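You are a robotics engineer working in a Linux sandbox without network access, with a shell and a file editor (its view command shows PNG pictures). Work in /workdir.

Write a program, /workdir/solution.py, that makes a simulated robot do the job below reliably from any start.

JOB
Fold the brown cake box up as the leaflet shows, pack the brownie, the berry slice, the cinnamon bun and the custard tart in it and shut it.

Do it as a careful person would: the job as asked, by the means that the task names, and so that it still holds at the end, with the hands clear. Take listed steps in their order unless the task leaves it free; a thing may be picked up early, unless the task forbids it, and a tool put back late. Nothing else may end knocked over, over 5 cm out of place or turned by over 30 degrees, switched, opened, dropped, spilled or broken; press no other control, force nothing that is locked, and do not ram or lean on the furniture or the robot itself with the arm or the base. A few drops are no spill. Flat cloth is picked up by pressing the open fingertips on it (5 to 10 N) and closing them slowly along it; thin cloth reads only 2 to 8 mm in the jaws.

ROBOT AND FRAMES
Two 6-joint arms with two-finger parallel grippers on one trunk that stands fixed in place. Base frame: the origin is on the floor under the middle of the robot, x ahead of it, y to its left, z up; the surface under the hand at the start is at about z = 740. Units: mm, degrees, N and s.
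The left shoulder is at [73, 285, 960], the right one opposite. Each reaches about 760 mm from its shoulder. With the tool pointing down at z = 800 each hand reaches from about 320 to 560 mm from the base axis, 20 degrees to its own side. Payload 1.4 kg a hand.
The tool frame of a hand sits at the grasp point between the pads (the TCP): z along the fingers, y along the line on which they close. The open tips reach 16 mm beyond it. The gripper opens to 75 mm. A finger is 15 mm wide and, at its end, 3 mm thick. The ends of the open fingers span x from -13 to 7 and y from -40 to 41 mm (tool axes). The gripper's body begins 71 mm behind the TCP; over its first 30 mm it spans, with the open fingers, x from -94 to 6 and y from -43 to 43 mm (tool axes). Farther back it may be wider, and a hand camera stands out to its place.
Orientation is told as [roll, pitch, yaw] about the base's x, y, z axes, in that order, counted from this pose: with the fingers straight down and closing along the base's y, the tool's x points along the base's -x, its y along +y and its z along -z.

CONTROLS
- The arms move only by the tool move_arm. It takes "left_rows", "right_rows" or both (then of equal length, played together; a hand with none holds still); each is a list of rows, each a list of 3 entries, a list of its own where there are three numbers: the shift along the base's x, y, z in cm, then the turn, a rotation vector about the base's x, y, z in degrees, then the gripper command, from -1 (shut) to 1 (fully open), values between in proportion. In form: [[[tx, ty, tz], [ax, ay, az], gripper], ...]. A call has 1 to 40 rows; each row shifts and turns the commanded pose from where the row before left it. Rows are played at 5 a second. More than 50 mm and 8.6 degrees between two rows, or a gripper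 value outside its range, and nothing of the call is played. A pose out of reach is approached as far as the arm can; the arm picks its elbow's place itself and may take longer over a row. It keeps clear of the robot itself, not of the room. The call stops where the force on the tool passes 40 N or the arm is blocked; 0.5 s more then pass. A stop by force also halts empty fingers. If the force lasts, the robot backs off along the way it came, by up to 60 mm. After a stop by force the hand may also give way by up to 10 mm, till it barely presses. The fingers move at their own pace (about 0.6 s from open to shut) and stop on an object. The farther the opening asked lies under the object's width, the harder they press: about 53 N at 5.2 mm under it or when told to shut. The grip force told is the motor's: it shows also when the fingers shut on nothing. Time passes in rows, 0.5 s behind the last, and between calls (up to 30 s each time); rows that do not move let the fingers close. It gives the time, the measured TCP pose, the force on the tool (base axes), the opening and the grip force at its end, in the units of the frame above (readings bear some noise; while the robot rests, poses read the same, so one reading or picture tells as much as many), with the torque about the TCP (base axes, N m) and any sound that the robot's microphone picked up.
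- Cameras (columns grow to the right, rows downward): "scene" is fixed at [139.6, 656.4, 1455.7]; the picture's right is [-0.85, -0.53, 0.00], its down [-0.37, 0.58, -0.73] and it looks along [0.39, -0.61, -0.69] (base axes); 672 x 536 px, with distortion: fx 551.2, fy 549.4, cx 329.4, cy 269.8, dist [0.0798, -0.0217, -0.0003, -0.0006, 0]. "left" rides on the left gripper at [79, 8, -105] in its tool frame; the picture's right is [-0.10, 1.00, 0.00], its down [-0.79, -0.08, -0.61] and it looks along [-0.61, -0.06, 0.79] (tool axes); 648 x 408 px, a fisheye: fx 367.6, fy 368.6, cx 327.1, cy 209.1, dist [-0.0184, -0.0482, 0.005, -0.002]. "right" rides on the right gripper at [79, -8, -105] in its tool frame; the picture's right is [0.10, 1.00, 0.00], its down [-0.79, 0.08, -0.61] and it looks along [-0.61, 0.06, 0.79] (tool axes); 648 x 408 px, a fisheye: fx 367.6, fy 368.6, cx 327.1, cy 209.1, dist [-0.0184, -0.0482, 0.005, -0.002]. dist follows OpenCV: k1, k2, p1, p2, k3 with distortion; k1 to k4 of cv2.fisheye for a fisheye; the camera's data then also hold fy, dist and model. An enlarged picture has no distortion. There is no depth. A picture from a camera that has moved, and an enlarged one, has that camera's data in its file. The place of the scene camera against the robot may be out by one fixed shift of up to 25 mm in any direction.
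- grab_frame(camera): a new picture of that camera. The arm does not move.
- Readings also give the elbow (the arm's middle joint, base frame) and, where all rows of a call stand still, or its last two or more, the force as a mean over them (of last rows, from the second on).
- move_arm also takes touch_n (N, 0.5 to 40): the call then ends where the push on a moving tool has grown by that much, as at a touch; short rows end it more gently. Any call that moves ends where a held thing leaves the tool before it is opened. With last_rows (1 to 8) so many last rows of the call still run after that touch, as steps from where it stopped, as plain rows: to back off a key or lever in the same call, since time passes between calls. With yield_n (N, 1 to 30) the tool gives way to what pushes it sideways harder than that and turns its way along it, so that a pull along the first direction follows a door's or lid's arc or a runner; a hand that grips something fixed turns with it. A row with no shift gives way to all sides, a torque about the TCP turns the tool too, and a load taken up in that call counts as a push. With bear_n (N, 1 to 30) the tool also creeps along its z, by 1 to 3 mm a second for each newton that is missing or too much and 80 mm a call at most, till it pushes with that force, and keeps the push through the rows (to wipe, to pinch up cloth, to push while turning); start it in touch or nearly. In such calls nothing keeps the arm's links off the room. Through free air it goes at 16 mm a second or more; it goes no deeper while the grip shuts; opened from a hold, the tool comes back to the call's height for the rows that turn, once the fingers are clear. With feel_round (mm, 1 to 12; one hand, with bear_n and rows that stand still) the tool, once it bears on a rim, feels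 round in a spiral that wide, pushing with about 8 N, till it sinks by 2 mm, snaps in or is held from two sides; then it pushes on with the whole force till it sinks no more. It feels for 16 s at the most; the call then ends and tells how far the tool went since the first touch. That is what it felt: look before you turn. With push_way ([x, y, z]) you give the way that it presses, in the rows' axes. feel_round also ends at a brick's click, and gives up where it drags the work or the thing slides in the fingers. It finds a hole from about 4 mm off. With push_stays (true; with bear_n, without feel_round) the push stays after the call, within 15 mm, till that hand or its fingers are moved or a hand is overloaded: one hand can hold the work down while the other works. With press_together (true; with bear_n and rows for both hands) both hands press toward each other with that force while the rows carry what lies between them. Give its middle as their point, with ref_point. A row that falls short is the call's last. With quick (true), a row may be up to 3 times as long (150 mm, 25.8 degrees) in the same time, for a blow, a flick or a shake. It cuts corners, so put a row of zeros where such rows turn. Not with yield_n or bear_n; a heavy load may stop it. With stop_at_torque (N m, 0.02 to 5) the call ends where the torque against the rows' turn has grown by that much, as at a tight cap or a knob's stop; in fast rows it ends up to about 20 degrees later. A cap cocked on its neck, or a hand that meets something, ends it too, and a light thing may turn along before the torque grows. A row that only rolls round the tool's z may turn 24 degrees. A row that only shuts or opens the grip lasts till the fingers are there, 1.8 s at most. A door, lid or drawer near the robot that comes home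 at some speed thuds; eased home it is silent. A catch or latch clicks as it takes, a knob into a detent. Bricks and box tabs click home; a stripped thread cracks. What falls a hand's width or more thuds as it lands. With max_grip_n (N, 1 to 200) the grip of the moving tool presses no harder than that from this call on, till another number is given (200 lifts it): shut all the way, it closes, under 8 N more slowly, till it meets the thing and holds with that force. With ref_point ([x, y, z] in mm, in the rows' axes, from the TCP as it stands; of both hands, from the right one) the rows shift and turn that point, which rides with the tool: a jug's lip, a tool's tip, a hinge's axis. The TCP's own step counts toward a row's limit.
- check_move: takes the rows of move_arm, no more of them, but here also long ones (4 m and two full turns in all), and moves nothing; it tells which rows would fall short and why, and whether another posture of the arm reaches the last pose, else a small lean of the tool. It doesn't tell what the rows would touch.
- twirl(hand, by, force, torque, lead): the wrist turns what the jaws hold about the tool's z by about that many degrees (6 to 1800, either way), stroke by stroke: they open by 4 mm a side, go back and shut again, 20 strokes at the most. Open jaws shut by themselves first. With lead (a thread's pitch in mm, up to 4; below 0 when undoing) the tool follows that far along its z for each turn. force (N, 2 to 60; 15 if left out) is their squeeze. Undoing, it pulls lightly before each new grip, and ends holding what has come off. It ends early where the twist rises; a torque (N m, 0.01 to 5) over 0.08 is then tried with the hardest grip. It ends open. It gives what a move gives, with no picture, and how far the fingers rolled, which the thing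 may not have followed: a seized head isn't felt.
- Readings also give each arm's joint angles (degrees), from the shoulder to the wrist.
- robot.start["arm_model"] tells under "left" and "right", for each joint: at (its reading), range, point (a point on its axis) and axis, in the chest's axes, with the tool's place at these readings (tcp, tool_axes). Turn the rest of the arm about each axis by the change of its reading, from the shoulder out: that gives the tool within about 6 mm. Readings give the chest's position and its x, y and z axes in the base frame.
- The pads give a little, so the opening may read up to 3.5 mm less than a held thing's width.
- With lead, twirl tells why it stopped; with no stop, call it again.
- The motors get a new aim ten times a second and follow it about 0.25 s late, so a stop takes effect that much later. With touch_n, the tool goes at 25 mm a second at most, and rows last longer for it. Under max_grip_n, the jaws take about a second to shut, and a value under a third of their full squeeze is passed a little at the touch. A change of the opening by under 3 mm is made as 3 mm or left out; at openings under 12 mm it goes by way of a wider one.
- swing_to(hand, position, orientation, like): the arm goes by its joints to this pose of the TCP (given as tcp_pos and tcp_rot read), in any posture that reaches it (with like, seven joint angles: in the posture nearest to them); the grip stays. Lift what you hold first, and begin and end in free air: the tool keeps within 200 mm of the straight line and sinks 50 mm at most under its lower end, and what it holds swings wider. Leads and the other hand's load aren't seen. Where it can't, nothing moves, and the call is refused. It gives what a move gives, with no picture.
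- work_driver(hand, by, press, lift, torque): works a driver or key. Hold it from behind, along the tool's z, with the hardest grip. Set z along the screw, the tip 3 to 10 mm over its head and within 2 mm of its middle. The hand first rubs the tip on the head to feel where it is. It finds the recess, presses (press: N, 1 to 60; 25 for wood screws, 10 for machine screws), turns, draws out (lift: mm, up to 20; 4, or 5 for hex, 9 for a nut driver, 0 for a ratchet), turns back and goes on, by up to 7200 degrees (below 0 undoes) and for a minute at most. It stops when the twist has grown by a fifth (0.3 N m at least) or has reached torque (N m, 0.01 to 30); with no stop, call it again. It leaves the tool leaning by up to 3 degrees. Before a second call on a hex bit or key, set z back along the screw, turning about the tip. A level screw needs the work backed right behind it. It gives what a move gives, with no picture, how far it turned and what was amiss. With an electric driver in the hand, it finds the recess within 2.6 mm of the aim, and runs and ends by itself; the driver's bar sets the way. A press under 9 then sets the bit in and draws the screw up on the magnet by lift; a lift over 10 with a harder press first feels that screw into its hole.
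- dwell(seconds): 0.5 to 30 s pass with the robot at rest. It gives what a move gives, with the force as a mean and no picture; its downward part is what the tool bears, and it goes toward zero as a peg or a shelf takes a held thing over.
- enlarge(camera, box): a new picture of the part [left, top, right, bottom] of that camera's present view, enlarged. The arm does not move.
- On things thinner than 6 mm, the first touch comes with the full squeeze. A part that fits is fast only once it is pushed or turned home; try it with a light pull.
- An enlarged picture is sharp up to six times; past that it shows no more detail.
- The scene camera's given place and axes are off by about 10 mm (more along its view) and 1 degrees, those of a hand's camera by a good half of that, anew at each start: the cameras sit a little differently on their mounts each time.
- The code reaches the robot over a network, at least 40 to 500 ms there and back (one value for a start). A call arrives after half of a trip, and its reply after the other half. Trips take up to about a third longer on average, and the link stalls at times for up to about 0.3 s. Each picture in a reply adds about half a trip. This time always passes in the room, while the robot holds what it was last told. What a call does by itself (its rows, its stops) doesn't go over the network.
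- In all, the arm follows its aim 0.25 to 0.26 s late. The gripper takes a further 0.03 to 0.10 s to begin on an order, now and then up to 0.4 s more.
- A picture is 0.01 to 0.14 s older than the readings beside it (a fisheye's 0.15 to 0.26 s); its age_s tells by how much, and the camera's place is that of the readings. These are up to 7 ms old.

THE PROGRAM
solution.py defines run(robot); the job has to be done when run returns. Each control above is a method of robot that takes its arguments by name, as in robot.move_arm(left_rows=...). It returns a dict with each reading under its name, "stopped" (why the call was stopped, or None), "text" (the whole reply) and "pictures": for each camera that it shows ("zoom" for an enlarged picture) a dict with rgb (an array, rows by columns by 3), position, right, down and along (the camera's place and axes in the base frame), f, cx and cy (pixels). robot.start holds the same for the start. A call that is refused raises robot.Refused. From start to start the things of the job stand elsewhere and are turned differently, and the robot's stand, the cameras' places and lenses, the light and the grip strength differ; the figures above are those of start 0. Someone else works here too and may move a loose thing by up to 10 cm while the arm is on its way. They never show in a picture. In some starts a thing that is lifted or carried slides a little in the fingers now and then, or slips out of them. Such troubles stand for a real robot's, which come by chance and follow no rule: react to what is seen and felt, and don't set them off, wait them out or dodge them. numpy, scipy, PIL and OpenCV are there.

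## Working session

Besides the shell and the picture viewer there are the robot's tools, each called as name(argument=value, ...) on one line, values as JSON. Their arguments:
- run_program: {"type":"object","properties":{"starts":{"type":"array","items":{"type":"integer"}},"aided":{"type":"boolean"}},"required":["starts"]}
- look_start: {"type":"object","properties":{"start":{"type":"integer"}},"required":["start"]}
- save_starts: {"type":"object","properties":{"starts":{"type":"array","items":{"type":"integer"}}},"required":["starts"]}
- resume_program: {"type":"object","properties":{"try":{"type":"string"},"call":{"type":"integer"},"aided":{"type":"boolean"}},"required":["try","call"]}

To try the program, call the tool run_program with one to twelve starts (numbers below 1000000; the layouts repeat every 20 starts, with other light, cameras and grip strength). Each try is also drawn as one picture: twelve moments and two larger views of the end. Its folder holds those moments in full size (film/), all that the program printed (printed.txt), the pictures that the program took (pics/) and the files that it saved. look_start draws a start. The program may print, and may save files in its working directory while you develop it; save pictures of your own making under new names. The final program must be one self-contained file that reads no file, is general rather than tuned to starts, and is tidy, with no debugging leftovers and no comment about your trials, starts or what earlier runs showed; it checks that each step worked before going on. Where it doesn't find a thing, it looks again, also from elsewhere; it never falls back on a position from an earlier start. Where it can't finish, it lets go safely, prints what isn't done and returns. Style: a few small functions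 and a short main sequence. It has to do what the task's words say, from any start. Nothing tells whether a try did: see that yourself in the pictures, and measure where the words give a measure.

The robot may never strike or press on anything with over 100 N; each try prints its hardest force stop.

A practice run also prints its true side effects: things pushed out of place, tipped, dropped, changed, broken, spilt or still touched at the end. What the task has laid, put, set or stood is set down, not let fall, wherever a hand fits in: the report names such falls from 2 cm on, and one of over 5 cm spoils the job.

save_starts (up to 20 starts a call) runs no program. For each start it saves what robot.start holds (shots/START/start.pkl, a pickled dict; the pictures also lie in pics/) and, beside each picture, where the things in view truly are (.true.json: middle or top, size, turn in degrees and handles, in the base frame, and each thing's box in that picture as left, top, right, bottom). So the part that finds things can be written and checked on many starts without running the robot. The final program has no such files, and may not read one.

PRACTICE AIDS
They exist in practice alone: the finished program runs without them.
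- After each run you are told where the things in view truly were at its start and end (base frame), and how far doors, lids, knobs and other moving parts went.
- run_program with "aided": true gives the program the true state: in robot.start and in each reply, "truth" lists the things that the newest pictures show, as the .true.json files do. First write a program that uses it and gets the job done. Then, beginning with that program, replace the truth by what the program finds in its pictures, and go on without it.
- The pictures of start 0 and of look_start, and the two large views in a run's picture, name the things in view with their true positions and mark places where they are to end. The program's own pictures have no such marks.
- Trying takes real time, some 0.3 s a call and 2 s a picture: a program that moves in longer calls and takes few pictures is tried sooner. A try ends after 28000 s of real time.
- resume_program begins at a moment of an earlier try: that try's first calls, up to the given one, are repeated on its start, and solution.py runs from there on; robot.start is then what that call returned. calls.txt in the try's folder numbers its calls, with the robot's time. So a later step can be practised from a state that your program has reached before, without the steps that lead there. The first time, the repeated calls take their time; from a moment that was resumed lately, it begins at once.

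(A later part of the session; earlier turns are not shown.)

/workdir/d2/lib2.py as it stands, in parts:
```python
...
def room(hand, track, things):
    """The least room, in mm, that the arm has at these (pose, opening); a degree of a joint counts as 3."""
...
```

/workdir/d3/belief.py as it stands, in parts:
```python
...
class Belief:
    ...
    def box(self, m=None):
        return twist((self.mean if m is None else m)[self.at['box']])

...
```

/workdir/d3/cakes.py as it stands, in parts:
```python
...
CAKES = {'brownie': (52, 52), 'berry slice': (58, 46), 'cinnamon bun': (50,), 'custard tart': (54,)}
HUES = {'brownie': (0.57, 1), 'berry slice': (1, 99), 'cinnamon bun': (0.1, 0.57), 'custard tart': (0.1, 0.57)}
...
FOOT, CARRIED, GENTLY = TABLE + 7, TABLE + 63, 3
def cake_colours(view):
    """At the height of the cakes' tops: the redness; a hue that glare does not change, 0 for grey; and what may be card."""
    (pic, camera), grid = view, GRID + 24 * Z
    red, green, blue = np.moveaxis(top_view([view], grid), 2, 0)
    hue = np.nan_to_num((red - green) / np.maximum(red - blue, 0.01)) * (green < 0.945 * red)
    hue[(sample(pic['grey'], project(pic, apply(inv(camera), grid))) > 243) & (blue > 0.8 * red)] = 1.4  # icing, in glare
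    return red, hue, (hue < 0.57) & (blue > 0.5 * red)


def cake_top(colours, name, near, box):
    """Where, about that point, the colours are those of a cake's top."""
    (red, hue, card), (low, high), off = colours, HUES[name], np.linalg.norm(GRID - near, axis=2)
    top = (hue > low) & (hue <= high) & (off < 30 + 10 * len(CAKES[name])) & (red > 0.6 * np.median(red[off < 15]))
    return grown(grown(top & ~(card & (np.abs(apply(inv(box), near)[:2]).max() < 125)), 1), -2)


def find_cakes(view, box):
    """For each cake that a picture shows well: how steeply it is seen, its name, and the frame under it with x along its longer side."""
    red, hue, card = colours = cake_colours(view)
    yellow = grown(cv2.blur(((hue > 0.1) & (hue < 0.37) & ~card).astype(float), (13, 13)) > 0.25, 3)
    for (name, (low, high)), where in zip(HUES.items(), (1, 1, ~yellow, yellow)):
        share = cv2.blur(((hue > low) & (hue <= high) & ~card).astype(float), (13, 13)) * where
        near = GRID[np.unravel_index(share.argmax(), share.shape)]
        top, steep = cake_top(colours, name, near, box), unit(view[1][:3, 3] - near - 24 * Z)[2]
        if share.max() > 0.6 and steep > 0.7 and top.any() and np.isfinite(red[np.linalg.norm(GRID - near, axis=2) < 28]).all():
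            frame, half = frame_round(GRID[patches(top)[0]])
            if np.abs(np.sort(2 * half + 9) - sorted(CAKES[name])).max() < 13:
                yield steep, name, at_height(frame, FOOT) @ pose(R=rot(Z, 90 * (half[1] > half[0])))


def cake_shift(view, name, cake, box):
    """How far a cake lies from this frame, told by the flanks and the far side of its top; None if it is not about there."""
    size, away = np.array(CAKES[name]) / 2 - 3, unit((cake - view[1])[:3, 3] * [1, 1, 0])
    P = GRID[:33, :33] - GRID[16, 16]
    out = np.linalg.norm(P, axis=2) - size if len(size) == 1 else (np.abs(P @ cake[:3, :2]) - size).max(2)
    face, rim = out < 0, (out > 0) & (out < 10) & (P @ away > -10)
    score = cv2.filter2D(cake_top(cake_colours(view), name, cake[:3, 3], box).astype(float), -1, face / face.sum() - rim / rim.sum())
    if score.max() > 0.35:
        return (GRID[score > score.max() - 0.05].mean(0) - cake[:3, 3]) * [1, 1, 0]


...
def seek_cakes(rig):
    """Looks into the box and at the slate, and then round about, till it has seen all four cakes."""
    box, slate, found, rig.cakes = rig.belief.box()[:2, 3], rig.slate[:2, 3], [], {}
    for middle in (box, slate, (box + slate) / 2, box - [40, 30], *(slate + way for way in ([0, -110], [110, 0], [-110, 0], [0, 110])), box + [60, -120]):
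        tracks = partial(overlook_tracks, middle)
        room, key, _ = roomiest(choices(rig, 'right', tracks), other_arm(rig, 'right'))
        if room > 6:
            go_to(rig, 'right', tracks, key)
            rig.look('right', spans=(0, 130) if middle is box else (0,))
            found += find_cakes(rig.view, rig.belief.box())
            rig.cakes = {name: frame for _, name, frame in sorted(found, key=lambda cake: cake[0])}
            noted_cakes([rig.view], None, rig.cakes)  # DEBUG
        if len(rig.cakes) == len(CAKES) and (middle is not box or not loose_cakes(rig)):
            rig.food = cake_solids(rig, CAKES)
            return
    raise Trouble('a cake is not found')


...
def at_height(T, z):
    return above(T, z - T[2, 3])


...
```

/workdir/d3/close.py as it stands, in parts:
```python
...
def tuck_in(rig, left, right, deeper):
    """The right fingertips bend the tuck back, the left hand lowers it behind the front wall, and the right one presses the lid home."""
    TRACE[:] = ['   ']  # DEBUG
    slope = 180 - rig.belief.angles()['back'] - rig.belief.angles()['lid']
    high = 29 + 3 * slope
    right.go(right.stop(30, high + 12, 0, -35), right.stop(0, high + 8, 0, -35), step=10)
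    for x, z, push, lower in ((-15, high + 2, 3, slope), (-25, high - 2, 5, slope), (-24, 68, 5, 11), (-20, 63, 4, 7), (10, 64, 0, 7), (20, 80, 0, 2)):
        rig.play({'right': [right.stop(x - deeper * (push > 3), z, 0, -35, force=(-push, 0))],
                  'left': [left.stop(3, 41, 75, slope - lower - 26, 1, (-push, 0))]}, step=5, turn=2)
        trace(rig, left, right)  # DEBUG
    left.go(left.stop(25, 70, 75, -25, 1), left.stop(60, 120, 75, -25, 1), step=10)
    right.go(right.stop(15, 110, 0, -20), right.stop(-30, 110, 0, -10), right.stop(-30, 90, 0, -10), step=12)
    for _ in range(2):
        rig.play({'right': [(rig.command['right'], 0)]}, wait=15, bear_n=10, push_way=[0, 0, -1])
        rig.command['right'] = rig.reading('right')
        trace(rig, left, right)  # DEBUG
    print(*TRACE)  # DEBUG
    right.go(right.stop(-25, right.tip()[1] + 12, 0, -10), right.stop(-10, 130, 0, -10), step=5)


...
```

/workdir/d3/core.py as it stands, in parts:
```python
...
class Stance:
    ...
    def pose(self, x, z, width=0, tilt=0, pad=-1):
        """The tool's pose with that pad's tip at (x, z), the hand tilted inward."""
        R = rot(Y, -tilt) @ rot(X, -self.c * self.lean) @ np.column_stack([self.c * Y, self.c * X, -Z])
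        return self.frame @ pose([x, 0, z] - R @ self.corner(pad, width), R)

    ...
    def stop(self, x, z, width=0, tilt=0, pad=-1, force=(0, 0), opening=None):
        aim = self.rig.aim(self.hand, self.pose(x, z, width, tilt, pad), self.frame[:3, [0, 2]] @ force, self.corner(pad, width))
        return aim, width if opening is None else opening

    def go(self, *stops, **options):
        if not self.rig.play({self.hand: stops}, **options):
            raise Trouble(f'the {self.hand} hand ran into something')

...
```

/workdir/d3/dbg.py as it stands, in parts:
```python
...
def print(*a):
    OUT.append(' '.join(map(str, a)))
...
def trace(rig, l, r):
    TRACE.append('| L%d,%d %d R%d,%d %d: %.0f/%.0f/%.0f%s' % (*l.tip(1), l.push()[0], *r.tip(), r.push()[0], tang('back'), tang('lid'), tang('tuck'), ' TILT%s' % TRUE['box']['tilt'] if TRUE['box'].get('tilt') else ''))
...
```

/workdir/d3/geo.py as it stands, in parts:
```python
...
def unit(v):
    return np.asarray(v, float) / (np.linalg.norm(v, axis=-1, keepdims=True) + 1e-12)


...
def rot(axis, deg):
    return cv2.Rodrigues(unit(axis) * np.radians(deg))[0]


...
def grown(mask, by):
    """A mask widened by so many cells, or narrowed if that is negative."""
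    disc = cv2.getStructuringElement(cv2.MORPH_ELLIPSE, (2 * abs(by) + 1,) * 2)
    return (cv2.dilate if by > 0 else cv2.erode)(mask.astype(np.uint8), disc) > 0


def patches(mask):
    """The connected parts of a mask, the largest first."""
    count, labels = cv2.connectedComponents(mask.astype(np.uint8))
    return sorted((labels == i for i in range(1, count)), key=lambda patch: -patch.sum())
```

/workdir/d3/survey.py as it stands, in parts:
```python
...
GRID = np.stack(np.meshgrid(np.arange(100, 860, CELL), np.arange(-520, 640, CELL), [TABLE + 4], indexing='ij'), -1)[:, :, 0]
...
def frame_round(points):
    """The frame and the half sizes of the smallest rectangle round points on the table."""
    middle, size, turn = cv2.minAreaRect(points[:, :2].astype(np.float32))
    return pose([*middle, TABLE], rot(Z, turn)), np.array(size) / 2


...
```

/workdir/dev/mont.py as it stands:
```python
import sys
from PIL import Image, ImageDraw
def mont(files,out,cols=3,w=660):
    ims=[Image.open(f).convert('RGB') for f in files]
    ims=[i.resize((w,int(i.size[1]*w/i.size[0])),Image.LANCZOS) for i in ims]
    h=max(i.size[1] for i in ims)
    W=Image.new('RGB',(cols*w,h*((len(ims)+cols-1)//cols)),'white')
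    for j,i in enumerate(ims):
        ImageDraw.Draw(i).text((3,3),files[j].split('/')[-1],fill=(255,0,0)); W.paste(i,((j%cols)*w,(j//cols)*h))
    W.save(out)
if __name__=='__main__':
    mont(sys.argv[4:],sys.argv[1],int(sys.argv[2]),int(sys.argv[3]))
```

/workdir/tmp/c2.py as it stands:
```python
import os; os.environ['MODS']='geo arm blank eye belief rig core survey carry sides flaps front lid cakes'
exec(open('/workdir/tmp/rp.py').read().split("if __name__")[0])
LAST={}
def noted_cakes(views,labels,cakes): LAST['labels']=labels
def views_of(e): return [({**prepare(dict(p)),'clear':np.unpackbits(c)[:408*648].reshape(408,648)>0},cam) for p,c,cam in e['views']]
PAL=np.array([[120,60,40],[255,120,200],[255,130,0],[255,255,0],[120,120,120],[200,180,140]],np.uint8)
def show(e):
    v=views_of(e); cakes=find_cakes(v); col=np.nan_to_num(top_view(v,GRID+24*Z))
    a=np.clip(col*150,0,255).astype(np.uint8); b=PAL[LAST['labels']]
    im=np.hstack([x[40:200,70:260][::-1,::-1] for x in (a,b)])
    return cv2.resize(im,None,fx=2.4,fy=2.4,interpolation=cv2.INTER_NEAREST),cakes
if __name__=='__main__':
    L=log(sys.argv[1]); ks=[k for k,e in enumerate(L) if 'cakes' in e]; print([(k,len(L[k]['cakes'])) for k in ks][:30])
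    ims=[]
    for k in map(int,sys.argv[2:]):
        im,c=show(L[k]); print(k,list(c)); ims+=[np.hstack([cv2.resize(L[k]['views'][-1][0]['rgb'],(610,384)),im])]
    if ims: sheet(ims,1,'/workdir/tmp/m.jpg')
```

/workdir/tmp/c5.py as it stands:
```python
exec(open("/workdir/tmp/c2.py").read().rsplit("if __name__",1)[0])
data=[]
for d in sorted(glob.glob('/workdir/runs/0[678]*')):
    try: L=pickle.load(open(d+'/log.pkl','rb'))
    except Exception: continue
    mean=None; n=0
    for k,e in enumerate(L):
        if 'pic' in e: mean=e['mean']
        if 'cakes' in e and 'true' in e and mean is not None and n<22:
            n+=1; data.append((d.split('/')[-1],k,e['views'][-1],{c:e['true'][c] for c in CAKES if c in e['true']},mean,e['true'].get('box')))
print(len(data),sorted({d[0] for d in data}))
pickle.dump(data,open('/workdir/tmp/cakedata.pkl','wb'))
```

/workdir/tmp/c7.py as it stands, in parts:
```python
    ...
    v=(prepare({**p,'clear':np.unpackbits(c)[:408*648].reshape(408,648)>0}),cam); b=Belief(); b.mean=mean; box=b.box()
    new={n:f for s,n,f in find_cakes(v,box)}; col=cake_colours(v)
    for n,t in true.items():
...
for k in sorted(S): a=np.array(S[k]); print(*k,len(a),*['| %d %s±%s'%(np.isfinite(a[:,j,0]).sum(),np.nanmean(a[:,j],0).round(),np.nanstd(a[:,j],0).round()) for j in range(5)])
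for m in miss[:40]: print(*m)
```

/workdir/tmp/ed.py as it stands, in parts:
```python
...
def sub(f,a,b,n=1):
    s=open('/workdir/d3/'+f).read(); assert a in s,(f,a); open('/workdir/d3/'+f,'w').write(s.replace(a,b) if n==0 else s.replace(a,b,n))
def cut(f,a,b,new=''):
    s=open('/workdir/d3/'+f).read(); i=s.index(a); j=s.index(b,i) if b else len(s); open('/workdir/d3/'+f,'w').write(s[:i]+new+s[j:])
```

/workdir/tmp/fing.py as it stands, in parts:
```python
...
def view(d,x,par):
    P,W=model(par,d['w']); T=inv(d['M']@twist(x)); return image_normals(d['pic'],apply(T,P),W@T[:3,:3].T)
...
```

```bash
cd /workdir; for s in 42 61 68 69 70 72; do echo "--- $s"; grep -n "Another\|  ! \|true:\|seen:\|mark [gh]\|OFF" runs/086_start$s/trace.txt | cut -c1-200; done
```

```text
--- 42
65:  ! 668 ['heard: click, click']
107:Another try to pack a cake: the brownie is not where it was.
109:Another try to pack a cake: the brownie is not where it was.
112:Another try to pack a cake: the brownie is not where it was.
115:Another try to pack a cake: the brownie is not where it was.
122:Another try to pack a cake: the brownie is not where it was.
125:Another try to pack a cake: the brownie is not where it was.
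130:    true: bro [ 31 -32  13] -90 ber [37 31 13] -90 cin [-36 -34  15] -114 cus [-33  37  13] -119
131:    seen: [35. 30.] [-34.  36.] [ 30. -31.] [-32. -33.]
132:== mark g call 602 1201s T[405 96 741 -27.0 ]
143:== mark h call 662 1362s T[400 86 741 -32.0 back=88 lid=94 tuck=85]
--- 61
61:  ! 711 ['heard: click, click']
108:    true: bro [38 36 13] 90 ber [-35 -31  13] 180 cin [-34  37  15] 63 cus [ 37 -31  13] 119
109:    seen: [35. 34.] [-36.  33.] [ 35. -31.] [-35. -32.]
110:== mark g call 511 1196s T[375 83 741 -26.0 ]
128:== mark h call 608 1477s T[373 130 741 4.0 back=88 lid=94 tuck=85]
--- 68
61:  ! 725 ['heard: click, click']
94:Another try to pack a cake: the cinnamon bun is not where it was.
109:    true: bro [-32 -30  13] 0 ber [38 36 13] 89 cin [ 37 -31  15] 191 cus [-32  37  13] 125
110:    seen: [36. 34.] [-33.  36.] [ 35. -34.] [-32. -32.]
111:== mark g call 527 1193s T[373 106 741 -26.0 ]
117:== mark h call 559 1287s T[372 105 741 -27.0 back=88 ear++=90 lid=94 tuck=85]
--- 69
72:  ! 696 ['heard: click, click']
118:    true: bro [-35 -35  13] 89 ber [ 36 -33  13] 0 cin [41 41 15] 123 cus [-36  39  13] 103
119:    seen: [37. 34.] [-36.  36.] [ 33. -34.] [-36. -36.]
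120:== mark g call 580 1142s T[406 80 741 -26.0 ]
126:== mark h call 611 1215s T[406 76 741 -26.0 back=88 ear++=93 lid=94 tuck=85]
--- 70
9:  ! 109 ['stopped in row 2: the force at 45 N']
10:Another try to raise the right side wall: the left hand ran into something.
11:  ! 111 ["left hand out of reach: row 1 (row 1: the arm can't take that pose from this posture; short by 0.0 mm and 3.0 degrees)"]
21:  ! 175 ['stopped in row 7: the force at 50 N']
22:Another try to crease the right side wall: the left hand ran into something.
77:  ! 730 ['heard: click, click']
112:  ! 1037 ["right hand out of reach: row 9 (row 9: the arm would meet the robot's body; short by 14.0 mm and 0.0 degrees)"]
119:Another try to pack a cake: the berry slice is not where it was.
131:    true: bro [-32 -32  13] 0 ber [36 34 13] -89 cin [ 36 -35  15] -55 cus [-32  36  13] -43
132:    seen: [35. 33.] [-32.  34.] [ 33. -34.] [-31. -33.]
133:== mark g call 585 1225s T[410 104 741 -26.0 ]
144:== mark h call 646 1389s T[403 94 741 -30.0 back=88 lid=94 tuck=85]
--- 72
92:  ! 876 ['heard: click, click']
139:    true: bro [-35 -32  13] 181 ber [35 33 13] 91 cin [ 35 -31  15] 104 cus [-34  34  13] 129
140:    seen: [34. 30.] [-35.  31.] [ 31. -34.] [-35. -33.]
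141:== mark g call 655 1332s T[430 90 741 -25.0 ]
147:== mark h call 684 1400s T[430 87 741 -26.0 back=88 ear++=90 lid=94 tuck=85]
```

```bash
cd /workdir; sed -n 96,143p runs/086_start42/trace.txt | cut -c1-330; echo; sed -n '/mark g/,$p' runs/086_start61/trace.txt | cut -c1-330; echo;  sed -n '/mark g/,$p' runs/086_start70/trace.txt | cut -c1-330;  ls runs/086_start42/c*.jpg | tr '\n' ' ' | sed 's/runs.086_start42.//g'
```

```text
  place room 12 [390.  80. -25.]
  room 15 (25, 330)
  custard tart off [0.4 3.5] (25, 330)
  grip [ 283. -112.   17.] w46.6/2 F [1. 0. 0.] T[405 96 741 -27.0 back=13 lid=42]
  put [-34.  39.  13.] w46.6/2 F [1. 3. 0.] T[405 96 741 -27.0 ]
  room 24 (25, 270)
  berry slice off [-0.   0.5] (25, 270)
  grip [ 308. -203.   18.] w47.7/5 F [-2. -2. -4.] T[405 96 741 -27.0 ]
  put [35. 39. 14.] w47.7/6 F [-0.  0. -1.] T[405 96 741 -27.0 ]
  room 11 (40, 270)
  brownie off None (40, 270)
Another try to pack a cake: the brownie is not where it was.
  brownie off None (40, 270)
Another try to pack a cake: the brownie is not where it was.
  room 11 (40, 180)
  brownie off None (40, 180)
Another try to pack a cake: the brownie is not where it was.
  room 11 (40, 270)
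  brownie off None (40, 270)
Another try to pack a cake: the brownie is not where it was.
  room 9 (44, 210)
  cinnamon bun off [2.7 2.9] (44, 210)
  grip [373. -92.  20.] w45.9/3 F [-1. -1.  1.] T[405 96 741 -27.0 ]
  put [-35. -26.  15.] w45.9/3 F [-0.  0. -0.] T[405 96 741 -27.0 ]
  room 18 (35, 180)
  brownie off None (35, 180)
Another try to pack a cake: the brownie is not where it was.
  room 15 (40, 180)
  brownie off None (40, 180)
Another try to pack a cake: the brownie is not where it was.
  room 17 (35, 270)
  brownie off [-5.  -1.8] (35, 270)
  grip [ 397. -187.   19.] w46.2/2 F [-3. -2. -1.] T[405 96 741 -27.0 ]
  put [ 35. -26.  14.] w46.2/2 F [0. 1. 0.] T[405 96 741 -27.0 ]
    true: bro [ 31 -32  13] -90 ber [37 31 13] -90 cin [-36 -34  15] -114 cus [-33  37  13] -119
    seen: [35. 30.] [-34.  36.] [ 30. -31.] [-32. -33.]
== mark g call 602 1201s T[405 96 741 -27.0 ]
  room 12 (0, 1, 35) (0, -1, 5)
    | L83,27 2 R3,29 -1: 40/51/60 | L-2,35 -6 R3,28 -4: 90/56/60 | L-3,35 -5 R4,27 -4: 90/79/60 | L2,36 0 R4,27 -1: 90/79/60
     inner=103/95 back=90/89 lid=79/79 
    | L7,36 -4 R-10,63 -10: 87/84/66 | L13,36 -10 R-18,61 -17: 87/84/64 | L12,37 -10 R-17,62 -5: 88/84/65 | L10,39 -9 R-14,59 -7: 90/82/65 | L7,39 -1 R8,62 0: 90/82/60 | L2,39 -1 R17,78 1: 90/85/48 | L59,115 0 R-29,25 0: 57/57/48 | L59,115 0 R-40,3 0: 57/57/48
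     inner=103/94 back=53/53 lid=56/56 tuck=72/48 
  room 13 (0, 1, 35) (0, 1, 20)
    | L83,32 2 R0,31 -2: 52/55/48 | L0,38 -7 R3,27 -4: 90/56/48 | L0,40 -7 R4,27 -5: 90/76/48 TILT1 | L4,40 -1 R3,28 -3: 90/76/48
     inner=103/94 back=91/90 lid=75/76 tuck=72/48 
    | L2,40 -1 R-15,74 -5: 86/79/101 | L1,40 -4 R-28,70 -5: 86/79/126 | L1,41 -5 R-27,67 -3: 86/80/125 | L-1,42 -5 R-22,60 -4: 88/81/122 | L1,42 0 R6,64 1: 87/83/92 | L1,41 0 R16,80 1: 87/89/90 | L59,118 0 R-31,49 -1: 87/94/85 | L59,118 0 R-31,49 -1: 87/94/85
     inner=103/94 back=88/88 lid=95/94 tuck=72/85 
== mark h call 662 1362s T[400 86 741 -32.0 back=88 lid=94 tuck=85]

== mark g call 511 1196s T[375 83 741 -26.0 ]
  room 12 (0, 1, 35) (0, -1, 5)
    | L84,28 0 R4,30 -1: 41/53/61 | L-4,36 -4 R6,27 -3: 90/56/61 | L-5,37 -5 R6,26 -4: 90/78/61 | L1,38 0 R5,28 -2: 88/79/61
     inner=102/96 back=89/88 lid=78/79 wing+=97/98 
    | L5,37 -4 R-8,67 -7: 87/83/70 | L10,37 -8 R-14,63 -16: 87/84/66 | L9,37 -10 R-13,63 -8: 87/84/66 | L7,39 -9 R-9,58 -8: 90/82/64 | L5,39 0 R11,62 1: 90/82/61 | L3,40 -1 R20,79 1: 90/85/46 | L60,116 0 R-28,24 0: 57/57/51 | L60,116 0 R-38,3 1: 57/57/51
     inner=102/96 back=52/53 lid=58/57 tuck=72/51 
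  room 11 (0, 1, 35) (0, 1, 20)
    | L85,28 1 R1,31 -1: 53/56/51 | L0,35 -6 R3,28 -3: 90/56/51 | L0,36 -5 R4,28 -4: 90/79/51 | L5,36 0 R2,29 -1: 90/79/51
     inner=102/96 back=89/90 lid=79/79 tuck=72/51 
    | L8,36 -3 R-10,65 -10: 87/84/68 | L17,36 -10 R-19,60 -20: 87/85/63 | L17,36 -8 R-19,62 -7: 88/84/64 | L14,38 -10 R-15,58 -7: 90/83/63 | L10,38 -1 R9,64 2: 90/82/60 | L4,39 -2 R19,80 1: 90/85/47 | L60,114 0 R-29,49 -1: 77/58/109 | L60,114 0 R-39,4 0: 77/57/61
     inner=102/96 back=52/53 lid=58/57 tuck=72/61 
  room 10 (30, 0, -1)
  place room 12 [370. 130.   5.]
  room 18 (0, 1, 5) (0, -1, 35)
    | L82,32 1 R3,29 -1: 53/56/61 | L-2,39 -8 R4,29 -5: 91/57/61 | L-2,39 -4 R5,29 -5: 90/76/61 TILT1 | L2,41 0 R3,29 -1: 89/75/61
     inner=103/96 back=90/89 lid=75/75 tuck=61/61 
    | L1,42 -1 R-13,79 -4: 86/80/95 | L2,42 -5 R-29,73 -9: 86/79/124 | L2,42 -7 R-27,64 -6: 87/81/121 | L1,43 -6 R-22,57 -4: 89/81/118 | L2,43 -2 R9,64 1: 89/82/94 | L3,42 0 R18,80 1: 88/89/90 | L60,119 0 R-34,48 -1: 88/94/85 | L60,119 0 R-34,48 -2: 88/94/85
     inner=103/96 lid=94/94 tuck=72/85 
== mark h call 608 1477s T[373 130 741 4.0 back=88 lid=94 tuck=85]

== mark g call 585 1225s T[410 104 741 -26.0 ]
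  room 12 (0, 1, 35) (0, -1, 5)
    | L84,30 2 R2,30 -1: 41/52/59 | L-2,37 -8 R4,27 -5: 90/56/59 | L-2,37 -6 R4,27 -4: 90/78/59 | L3,38 -1 R3,28 -1: 90/78/59
     back=90/90 lid=78/78 
    | L7,38 -5 R-11,68 -8: 87/83/69 | L14,38 -8 R-18,64 -14: 87/84/66 | L13,38 -10 R-17,65 -10: 88/84/66 | L11,40 -10 R-14,60 -6: 90/82/66 | L8,41 -2 R9,63 -1: 90/82/59 | L3,42 -1 R16,80 2: 90/84/51 | L59,115 0 R-30,25 0: 58/57/51 | L59,115 0 R-39,3 0: 58/57/51
     back=53/53 lid=57/56 tuck=72/51 
  room 13 (0, 1, 35) (0, 1, 20)
    | L84,31 2 R2,31 0: 52/55/51 | L-1,37 -7 R5,29 -4: 90/57/51 | L-1,37 -5 R5,29 -3: 90/76/51 | L4,39 0 R4,29 -1: 90/75/51
     back=90/90 lid=75/75 tuck=72/51 
    | L3,39 -2 R-12,75 -3: 86/79/92 | L2,39 -4 R-28,72 -7: 86/79/128 | L1,40 -6 R-25,68 -4: 86/80/126 | L0,42 -5 R-21,61 -3: 88/81/124 | L2,41 0 R9,65 0: 87/83/92 | L2,40 -1 R18,81 1: 87/89/90 | L61,117 0 R-29,48 -1: 87/94/85 | L61,117 0 R-29,49 0: 87/94/85
     back=87/88 lid=95/94 tuck=72/85 
== mark h call 646 1389s T[403 94 741 -30.0 back=88 lid=94 tuck=85]
c475.jpg c478.jpg c481.jpg c499.jpg c502.jpg c505.jpg c518.jpg c521.jpg c524.jpg c528.jpg c531.jpg c534.jpg c538.jpg c541.jpg c544.jpg c548.jpg c551.jpg c554.jpg c558.jpg c561.jpg c564.jpg c581.jpg c584.jpg c587.jpg c591.jpg c594.jpg c597.jpg c601.jpg c604.jpg c607.jpg c622.jpg 
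```

```bash
cd /workdir; cat > tmp/sh1.py <<'E'
import glob,re
for d in sorted(glob.glob('/workdir/runs/0[789]*'))+sorted(glob.glob('/workdir/runs/1*')):
    try: t=open(d+'/trace.txt').read()
    except Exception: continue
    L=t.split('\n'); room=''
    for i,l in enumerate(L):
        if l.startswith('  room'): room=l
        if l.count('| L')==4 and i+2<len(L) and L[i+2].count('| L')==8:
            a=l.split('|')[-1].split(':')[1].split()[0]; s=L[i+2].split('|')[1:]
            print(d[-11:].strip('s/'),room[6:],a,L[i+1].strip()[-30:].ljust(30),'|',s[0].split(' R')[1],'|',s[1].split(' R')[1],'|',s[-1].split(':')[1])
E
python3 tmp/sh1.py | tail -42; python3 dev/mont.py /tmp/m.jpg 3 520 runs/086_start42/c{518,521,524,534,544,587,597,607}.jpg
```

```text
083_start40  12 (0, 1, 35) (0, -1, 5) 87/78/60 ck=86/87 lid=78/78 ear-+=85/89 | -12,78 -3: 86/79/89  | -22,73 -4: 86/80/115  |  87/94/85
085_start44  19 (0, 1, -10) (0, -1, 35) 90/75/59 back=89/89 lid=75/75           | -13,82 -4: 86/78/95  | -24,78 -5: 86/78/122  |  87/94/85
085_start46  18 (0, 1, 5) (0, -1, 35) 89/73/46  tuck=42/46 ear+-=94/90 ?ear-- | -16,85 -4: 86/76/97  | -30,81 -6: 86/76/129  |  87/94/85
085_start54  12 (0, 1, 35) (0, -1, 5) 86/76/60 back=87/86 lid=75/76           | -15,87 -5: 86/79/85  | -23,82 -5: 86/80/104  |  88/94/85
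085_start57  13 (0, 1, 35) (0, 1, 20) 89/75/60 ck=89/89 lid=76/75 ear-+=85/90 | -13,77 -4: 86/79/88  | -24,75 -5: 86/78/118  |  87/94/85
085_start59  12 (0, 1, 35) (0, -1, 5) 87/76/59 ck=87/87 lid=76/76 ear-+=85/89 | -12,83 -5: 86/79/84  | -22,77 -5: 86/80/112  |  87/94/85
086_start42  12 (0, 1, 35) (0, -1, 5) 90/79/60 er=103/95 back=90/89 lid=79/79 | -10,63 -10: 87/84/66  | -18,61 -17: 87/84/64  |  57/57/48
086_start42  13 (0, 1, 35) (0, 1, 20) 90/76/48 ack=91/90 lid=75/76 tuck=72/48 | -15,74 -5: 86/79/101  | -28,70 -5: 86/79/126  |  87/94/85
086_start61  12 (0, 1, 35) (0, -1, 5) 88/79/61 ck=89/88 lid=78/79 wing+=97/98 | -8,67 -7: 87/83/70  | -14,63 -16: 87/84/66  |  57/57/51
086_start61  11 (0, 1, 35) (0, 1, 20) 90/79/51 ack=89/90 lid=79/79 tuck=72/51 | -10,65 -10: 87/84/68  | -19,60 -20: 87/85/63  |  77/57/61
086_start61  18 (0, 1, 5) (0, -1, 35) 89/75/61 ack=90/89 lid=75/75 tuck=61/61 | -13,79 -4: 86/80/95  | -29,73 -9: 86/79/124  |  88/94/85
086_start68  13 (0, 1, 35) (0, 1, 20) 87/77/60 back=87/87 lid=77/78           | -13,79 -4: 86/79/86  | -24,74 -5: 86/80/116  |  87/94/85
086_start69  12 (0, 1, 35) (0, -1, 5) 89/78/60 ck=89/89 lid=77/78 wing+=96/97 | -11,72 -7: 86/80/81  | -22,67 -4: 86/79/106  |  87/94/85
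086_start70  12 (0, 1, 35) (0, -1, 5) 90/78/59 back=90/90 lid=78/78           | -11,68 -8: 87/83/69  | -18,64 -14: 87/84/66  |  58/57/51
086_start70  13 (0, 1, 35) (0, 1, 20) 90/75/51 ack=90/90 lid=75/75 tuck=72/51 | -12,75 -3: 86/79/92  | -28,72 -7: 86/79/128  |  87/94/85
086_start72  12 (0, 1, 35) (0, -1, 5) 89/76/59 ner=99/93 back=89/89 lid=76/76 | -13,75 -4: 86/80/95  | -24,71 -5: 86/79/120  |  87/94/85
```

View /tmp/m.jpg

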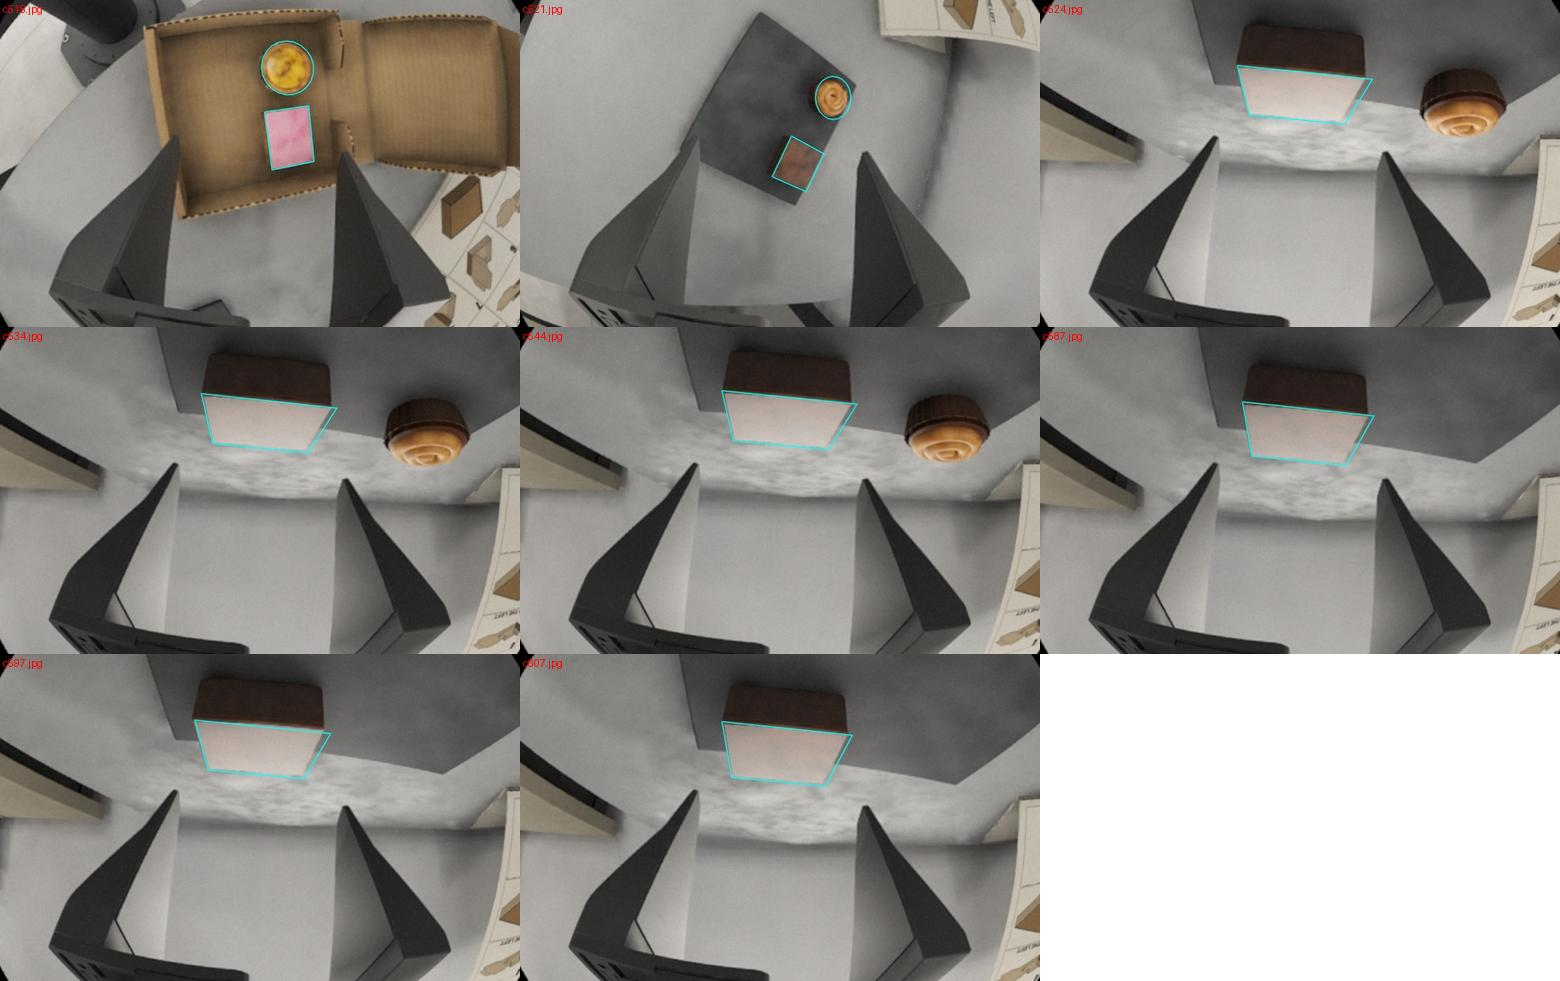

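```bash
cd /workdir; cat > tmp/e.py <<'E'
exec(open('tmp/ed.py').read())
sub('d3/close.py','''    high = 29 + 3 * slope
    right.go(right.stop(30, high + 12, 0, -35), right.stop(0, high + 8, 0, -35), step=10)
    for x, z, push, lower in ((-15, high + 2, 3, slope), (-25, high - 2, 5, slope), (-24''','''    clear = max(slope, 17)
    high = 29 + 3 * clear
    left.go(left.stop(3, 41, 75, slope - clear - 26, 1), step=4, turn=2)
    right.go(right.stop(30, high + 12, 0, -35), right.stop(0, high + 8, 0, -35), step=10)
    for x, z, push, lower in ((-15, high + 2, 3, clear), (-25, high - 2, 5, clear), (-24''')
sub('d3/cakes.py','''* (green < 0.945 * red)
''','''* (red**2 - green**2 > 0.105 * np.minimum(red, 1)**2)
''')
cut('d3/cakes.py','def find_cakes','def cake_shift','''def find_cakes(view, box, likely):
    """For each cake that a picture shows well: how steeply it is seen, its name, and the frame under it with x along its longer side."""
    red, hue, card = colours = cake_colours(view)
    yellow = grown(cv2.blur(((hue > 0.1) & (hue < 0.37) & ~card).astype(float), (13, 13)) > 0.25, 3)
    for (name, (low, high)), where in zip(HUES.items(), (likely, likely, likely & ~yellow, likely & yellow)):
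        share = cv2.blur(((hue > low) & (hue <= high) & ~card).astype(float), (13, 13)) * where
        for patch in sorted(patches(share > 0.6), key=lambda patch: -share[patch].max())[:3]:
            near = GRID[patch & (share > share[patch].max() - 0.02)].mean(0)
            top, steep = cake_top(colours, name, near, box), unit(view[1][:3, 3] - near - 24 * Z)[2]
            if steep > 0.7 and top.any() and np.isfinite(red[np.linalg.norm(GRID - near, axis=2) < 28]).all():
                frame, half = frame_round(GRID[patches(top)[0]])
                if np.abs(np.sort(2 * half + 9) - sorted(CAKES[name])).max() < 13:
                    yield steep, name, at_height(frame, FOOT) @ pose(R=rot(Z, 90 * (half[1] > half[0])))
                    break


''')
sub('d3/cakes.py','''rig.slate[:2, 3], [], {}
''','''rig.slate[:2, 3], [], {}
    likely = (np.linalg.norm(GRID[:, :, None, :2] - [box, slate], axis=3).min(2) < 230) & (GRID[..., 0] > rig.table_edge + 20)
''')
sub('d3/cakes.py','find_cakes(rig.view, rig.belief.box())','find_cakes(rig.view, rig.belief.box(), likely)')
sub('tmp/c5.py',"0[678]*","0[6789]*"); sub('tmp/c5.py','n<22','n<32')
sub('tmp/c7.py','find_cakes(v,box)','find_cakes(v,box,GRID[...,0]>235)')
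E
cat tmp/ed.py; python3 tmp/e.py; grep -n "def patches" -A8 d3/*.py; python3 tmp/c5.py | cut -c1-100; time python3 tmp/c7.py
```

```text
import re
def sub(f,a,b,n=1):
    s=open('/workdir/d3/'+f).read(); assert a in s,(f,a); open('/workdir/d3/'+f,'w').write(s.replace(a,b) if n==0 else s.replace(a,b,n))
def cut(f,a,b,new=''):
    s=open('/workdir/d3/'+f).read(); i=s.index(a); j=s.index(b,i) if b else len(s); open('/workdir/d3/'+f,'w').write(s[:i]+new+s[j:])
d3/geo.py:107:def patches(mask):
d3/geo.py-108-    """The connected parts of a mask, the largest first."""
d3/geo.py-109-    count, labels = cv2.connectedComponents(mask.astype(np.uint8))
d3/geo.py-110-    return sorted((labels == i for i in range(1, count)), key=lambda patch: -patch.sum())
318 ['077_start25', '078_start25', '079_start25', '083_start40', '085_start42', '085_start44', '085_
ber box 33 | 33 [-2.  1.]±[1. 1.] | 33 [ 5. -1.]±[2. 1.] | 33 [-19.  -1.]±[2. 1.] | 33 [29. -1.]±[3. 1.] | 33 [  5. -20.]±[2. 2.]
ber low 34 | 0 [nan nan]±[nan nan] | 34 [8. 2.]±[6. 7.] | 33 [-16.   1.]±[5. 6.] | 33 [30.  0.]±[4. 5.] | 33 [  7. -17.]±[5. 7.]
ber top 89 | 77 [1. 1.]±[5. 6.] | 89 [8. 2.]±[5. 6.] | 70 [-16.   2.]±[5. 6.] | 89 [29.  1.]±[4. 4.] | 88 [  8. -16.]±[5. 6.]
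bro box 34 | 34 [-3.  0.]±[1. 1.] | 34 [-2.  0.]±[1. 1.] | 31 [-26.   0.]±[1. 1.] | 34 [23.  0.]±[1. 1.] | 34 [ -2. -20.]±[1. 1.]
bro low 29 | 1 [ 0. -8.]±[0. 0.] | 25 [ 3. -0.]±[5. 7.] | 24 [-21.   0.]±[4. 7.] | 29 [19.  1.]±[7. 6.] | 25 [  3. -19.]±[4. 6.]
bro top 87 | 84 [1. 0.]±[5. 6.] | 87 [2. 0.]±[5. 6.] | 87 [-22.   0.]±[4. 6.] | 85 [24.  1.]±[3. 5.] | 87 [  2. -19.]±[5. 5.]
cin box 55 | 54 [-4.  1.]±[2. 2.] | 55 [-3.  1.]±[3. 2.] | 54 [-23.   1.]±[1. 1.] | 55 [20.  1.]±[2. 2.] | 55 [ -3. -18.]±[2. 1.]
cin low 11 | 2 [-1.  2.]±[1. 3.] | 11 [-1.  2.]±[6. 6.] | 11 [-21.   2.]±[3. 6.] | 10 [20.  3.]±[3. 5.] | 11 [ -1. -17.]±[5. 5.]
cin top 68 | 67 [-1.  1.]±[5. 5.] | 68 [-0.  1.]±[5. 5.] | 66 [-21.   0.]±[3. 4.] | 68 [22.  0.]±[3. 4.] | 68 [  0. -18.]±[5. 3.]
cus box 50 | 50 [-3.  1.]±[1. 1.] | 50 [-2.  1.]±[1. 1.] | 50 [-21.   1.]±[1. 1.] | 50 [20.  1.]±[1. 1.] | 48 [ -2. -18.]±[1. 1.]
cus low 14 | 2 [-7. -5.]±[3. 8.] | 14 [-1. -0.]±[5. 8.] | 14 [-19.  -0.]±[2. 7.] | 14 [16. -0.]±[2. 7.] | 14 [ -1. -17.]±[3. 5.]
cus top 73 | 71 [0. 2.]±[5. 5.] | 73 [1. 1.]±[5. 6.] | 71 [-19.   1.]±[2. 5.] | 72 [20.  1.]±[2. 4.] | 73 [  1. -16.]±[4. 3.]
24 078_start25 10 bro  -0.76 [nan nan] [-0. -1.]
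54 079_start25 64 ber  -0.74 [nan nan] [10. -0.]
61 083_start40 471 ber  -0.85 [8. 3.] [16.  7.]
63 083_start40 476 cin  -0.75 [nan nan] [-4.  9.]
65 083_start40 482 ber  -0.85 [nan nan] [14.  9.]
70 083_start40 509 ber  -0.85 [nan nan] [17. 10.]
105 085_start44 580 ber  -0.92 [13. -5.] [18. -5.]
111 085_start44 611 bro  -0.69 [nan nan] [ 14. -10.]
111 085_start44 611 ber  -0.51 [nan nan] [17. -3.]
114 085_start44 632 ber  -0.71 [nan nan] [  1. -14.]
132 085_start46 657 cin box -0.51 [nan nan] [-17.  -1.]
140 085_start54 466 ber  -0.78 [ 9. -4.] [14. -6.]
159 085_start57 461 ber  -0.94 [10.  6.] [17.  5.]
160 085_start57 463 bro  -0.56 [nan nan] [14. -3.]
162 085_start57 485 ber  -0.94 [11.  6.] [17.  6.]
165 085_start57 515 ber  -0.94 [11.  5.] [17.  5.]
166 085_start57 517 ber  -0.74 [9. 3.] [17.  4.]
194 086_start42 524 bro  -0.49 [nan nan] [nan nan]
197 086_start42 534 bro  -0.49 [nan nan] [nan nan]
200 086_start42 544 bro  -0.49 [nan nan] [nan nan]
203 086_start42 554 bro  -0.49 [nan nan] [nan nan]
222 086_start67 445 ber  -0.99 [nan nan] [ 7. -5.]
225 086_start67 454 ber  -0.98 [nan nan] [4. 2.]
226 086_start67 457 ber  -1.0 [nan nan] [7. 4.]
231 086_start67 473 ber  -0.99 [nan nan] [ 8. -3.]
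237 086_start67 504 ber  -0.99 [nan nan] [ 7. -5.]
240 086_start67 513 ber  -0.98 [nan nan] [3. 3.]
241 086_start67 516 ber  -1.0 [nan nan] [7. 3.]
260 086_start69 498 ber  -0.97 [nan nan] [17. 13.]
261 086_start69 501 ber  -0.86 [ 4. 17.] [nan nan]
262 086_start69 504 ber  -0.63 [nan nan] [19. 12.]
262 086_start69 504 cus  -0.67 [nan nan] [ 1. 16.]
264 086_start69 523 ber  -0.98 [nan nan] [16. 11.]
268 086_start69 535 bro  -0.98 [  4. -15.] [  5. -16.]
268 086_start69 535 ber  -1.0 [12. 13.] [21. 15.]
269 086_start69 538 cin  -0.66 [nan nan] [-2. 15.]
271 086_start69 556 ber  -0.98 [11.  9.] [18. 11.]
272 086_start69 559 bro  -0.68 [nan nan] [ 5. 14.]
272 086_start69 559 ber  -0.46 [nan nan] [11. 18.]
274 086_start69 576 ber  -0.98 [11.  9.] [18. 12.]Traceback (most recent call last):
  File "/workdir/tmp/e.py", line 2, in <module>
    sub('d3/close.py','''    high = 29 + 3 * slope
    ~~~^^^^^^^^^^^^^^^^^^^^^^^^^^^^^^^^^^^^^^^^^^^
        right.go(right.stop(30, high + 12, 0, -35), right.stop(0, high + 8, 0, -35), step=10)
        ^^^^^^^^^^^^^^^^^^^^^^^^^^^^^^^^^^^^^^^^^^^^^^^^^^^^^^^^^^^^^^^^^^^^^^^^^^^^^^^^^^^^^
    ...<3 lines>...
        right.go(right.stop(30, high + 12, 0, -35), right.stop(0, high + 8, 0, -35), step=10)
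        ^^^^^^^^^^^^^^^^^^^^^^^^^^^^^^^^^^^^^^^^^^^^^^^^^^^^^^^^^^^^^^^^^^^^^^^^^^^^^^^^^^^^^
        for x, z, push, lower in ((-15, high + 2, 3, clear), (-25, high - 2, 5, clear), (-24''')
        ^^^^^^^^^^^^^^^^^^^^^^^^^^^^^^^^^^^^^^^^^^^^^^^^^^^^^^^^^^^^^^^^^^^^^^^^^^^^^^^^^^^^^^^^
  File "<string>", line 3, in sub
FileNotFoundError: [Errno 2] No such file or directory: '/workdir/d3/d3/close.py'
/workdir/tmp/c7.py:15: RuntimeWarning: Mean of empty slice
  for k in sorted(S): a=np.array(S[k]); print(*k,len(a),*['| %d %s±%s'%(np.isfinite(a[:,j,0]).sum(),np.nanmean(a[:,j],0).round(),np.nanstd(a[:,j],0).round()) for j in range(5)])
numpy/lib/_nanfunctions_impl.py:2015: RuntimeWarning: Degrees of freedom <= 0 for slice.
  var = nanvar(a, axis=axis, dtype=dtype, out=out, ddof=ddof,

real	2m8.812s
user	1m55.257s
sys	0m13.781s
```

```bash
cd /workdir; sed -i "s#'d3/#'#; s#'tmp/c#'../tmp/c#" tmp/e.py; python3 tmp/e.py; grep -n "clear = max" d3/close.py; python3 tmp/c5.py | cut -c1-60; python3 tmp/c7.py 2>/dev/null | awk 'NR<=12 || /nan nan\] /'
```

```text
51:    clear = max(slope, 17)
318 ['077_start25', '078_start25', '079_start25', '083_startTraceback (most recent call last):
  File "/workdir/tmp/e.py", line 34, in <module>
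    sub('../tmp/c5.py',"0[678]*","0[6789]*"); sub('tmp/c5.py','n<22','n<32')
                                              ~~~^^^^^^^^^^^^^^^^^^^^^^^^^^^
  File "<string>", line 3, in sub
FileNotFoundError: [Errno 2] No such file or directory: '/workdir/d3/tmp/c5.py'
```

```bash
cd /workdir; sed -i 's/n<22/n<32/' tmp/c5.py; sed -i 's/find_cakes(v,box)/find_cakes(v,box,GRID[...,0]>235)/' tmp/c7.py; grep -n "likely" d3/cakes.py | cut -c1-120; python3 tmp/c5.py | cut -c1-60; python3 tmp/c7.py 2>&1 | grep -v "Warn\|^  " | sed 's/miss\[:40\]/miss/' | awk 'NR<=12 || /nan nan\] /'
```

```text
28:def find_cakes(view, box, likely):
32:    for (name, (low, high)), where in zip(HUES.items(), (likely, likely, likely & ~yellow, likely & yellow)):
67:    likely = (np.linalg.norm(GRID[:, :, None, :2] - [box, slate], axis=3).min(2) < 230) & (GRID[..., 0] > rig.table_e
74:            found += find_cakes(rig.view, rig.belief.box(), likely)
373 ['077_start25', '078_start25', '079_start25', '083_start
ber box 37 | 37 [-2.  0.]±[1. 1.] | 37 [ 5. -1.]±[2. 1.] | 37 [-19.  -1.]±[2. 1.] | 37 [30. -1.]±[3. 1.] | 37 [  6. -20.]±[2. 2.]
ber low 38 | 1 [ -7. -14.]±[0. 0.] | 38 [9. 2.]±[5. 7.] | 37 [-16.   1.]±[5. 6.] | 37 [30.  0.]±[4. 5.] | 37 [  8. -17.]±[5. 7.]
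ber top 104 | 100 [1. 1.]±[5. 5.] | 104 [8. 2.]±[5. 6.] | 80 [-16.   2.]±[4. 6.] | 104 [29.  1.]±[3. 4.] | 103 [  7. -16.]±[5. 5.]
bro box 39 | 39 [-3.  0.]±[1. 1.] | 39 [-2.  0.]±[1. 1.] | 35 [-26.   0.]±[1. 1.] | 39 [23.  0.]±[1. 1.] | 39 [ -2. -20.]±[1. 1.]
bro low 35 | 0 [nan nan]±[nan nan] | 35 [4. 0.]±[4. 6.] | 35 [-21.   1.]±[4. 6.] | 35 [22.  1.]±[2. 6.] | 35 [  4. -19.]±[4. 5.]
bro top 101 | 101 [1. 1.]±[5. 6.] | 101 [2. 1.]±[4. 6.] | 101 [-22.   1.]±[4. 6.] | 99 [24.  1.]±[3. 5.] | 101 [  2. -18.]±[4. 5.]
cin box 65 | 64 [-4.  1.]±[2. 2.] | 65 [-3.  1.]±[2. 2.] | 64 [-23.   1.]±[1. 1.] | 65 [21.  1.]±[2. 2.] | 65 [ -2. -18.]±[2. 1.]
cin low 11 | 1 [-0. -1.]±[0. 0.] | 11 [-1.  2.]±[6. 6.] | 11 [-21.   2.]±[3. 6.] | 10 [20.  3.]±[3. 5.] | 11 [ -1. -17.]±[5. 5.]
cin top 78 | 78 [-1.  1.]±[5. 5.] | 78 [-0.  1.]±[5. 5.] | 76 [-21.   1.]±[3. 4.] | 78 [22.  0.]±[3. 4.] | 78 [  0. -18.]±[4. 4.]
cus box 57 | 57 [-3.  1.]±[1. 1.] | 57 [-2.  1.]±[1. 1.] | 57 [-21.   1.]±[1. 1.] | 57 [20.  1.]±[1. 1.] | 55 [ -1. -17.]±[1. 1.]
cus low 14 | 2 [-7. -5.]±[3. 8.] | 14 [-1. -0.]±[5. 8.] | 14 [-19.  -0.]±[2. 7.] | 14 [16. -0.]±[2. 7.] | 14 [ -1. -17.]±[3. 5.]
cus top 83 | 81 [-0.  2.]±[5. 5.] | 83 [1. 2.]±[5. 6.] | 81 [-19.   1.]±[2. 5.] | 82 [20.  2.]±[2. 4.] | 83 [  1. -16.]±[4. 3.]
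85 083_start40 482 ber  -0.85 [nan nan] [14.  9.]
90 083_start40 509 ber  -0.85 [nan nan] [17. 10.]
102 083_start40 568 ber  -0.85 [nan nan] [16. 11.]
147 085_start44 611 bro  -0.69 [nan nan] [ 14. -10.]
147 085_start44 611 ber  -0.51 [nan nan] [18. -3.]
168 085_start46 657 cin box -0.51 [nan nan] [-17.  -1.]
196 085_start57 463 bro  -0.56 [nan nan] [14. -3.]
202 085_start57 517 ber  -0.74 [nan nan] [18.  3.]
317 086_start69 504 ber  -0.63 [nan nan] [17. 14.]
317 086_start69 504 cus  -0.67 [nan nan] [ 1. 16.]
324 086_start69 538 cin  -0.66 [nan nan] [-2. 15.]
327 086_start69 559 bro  -0.68 [nan nan] [ 5. 14.]
327 086_start69 559 ber  -0.46 [nan nan] [11. 18.]
330 086_start69 579 ber  -0.71 [nan nan] [25. -7.]
333 086_start70 498 cus  -0.99 [nan nan] [-9. -5.]
343 086_start70 543 ber  -0.64 [nan nan] [-2. 14.]
```

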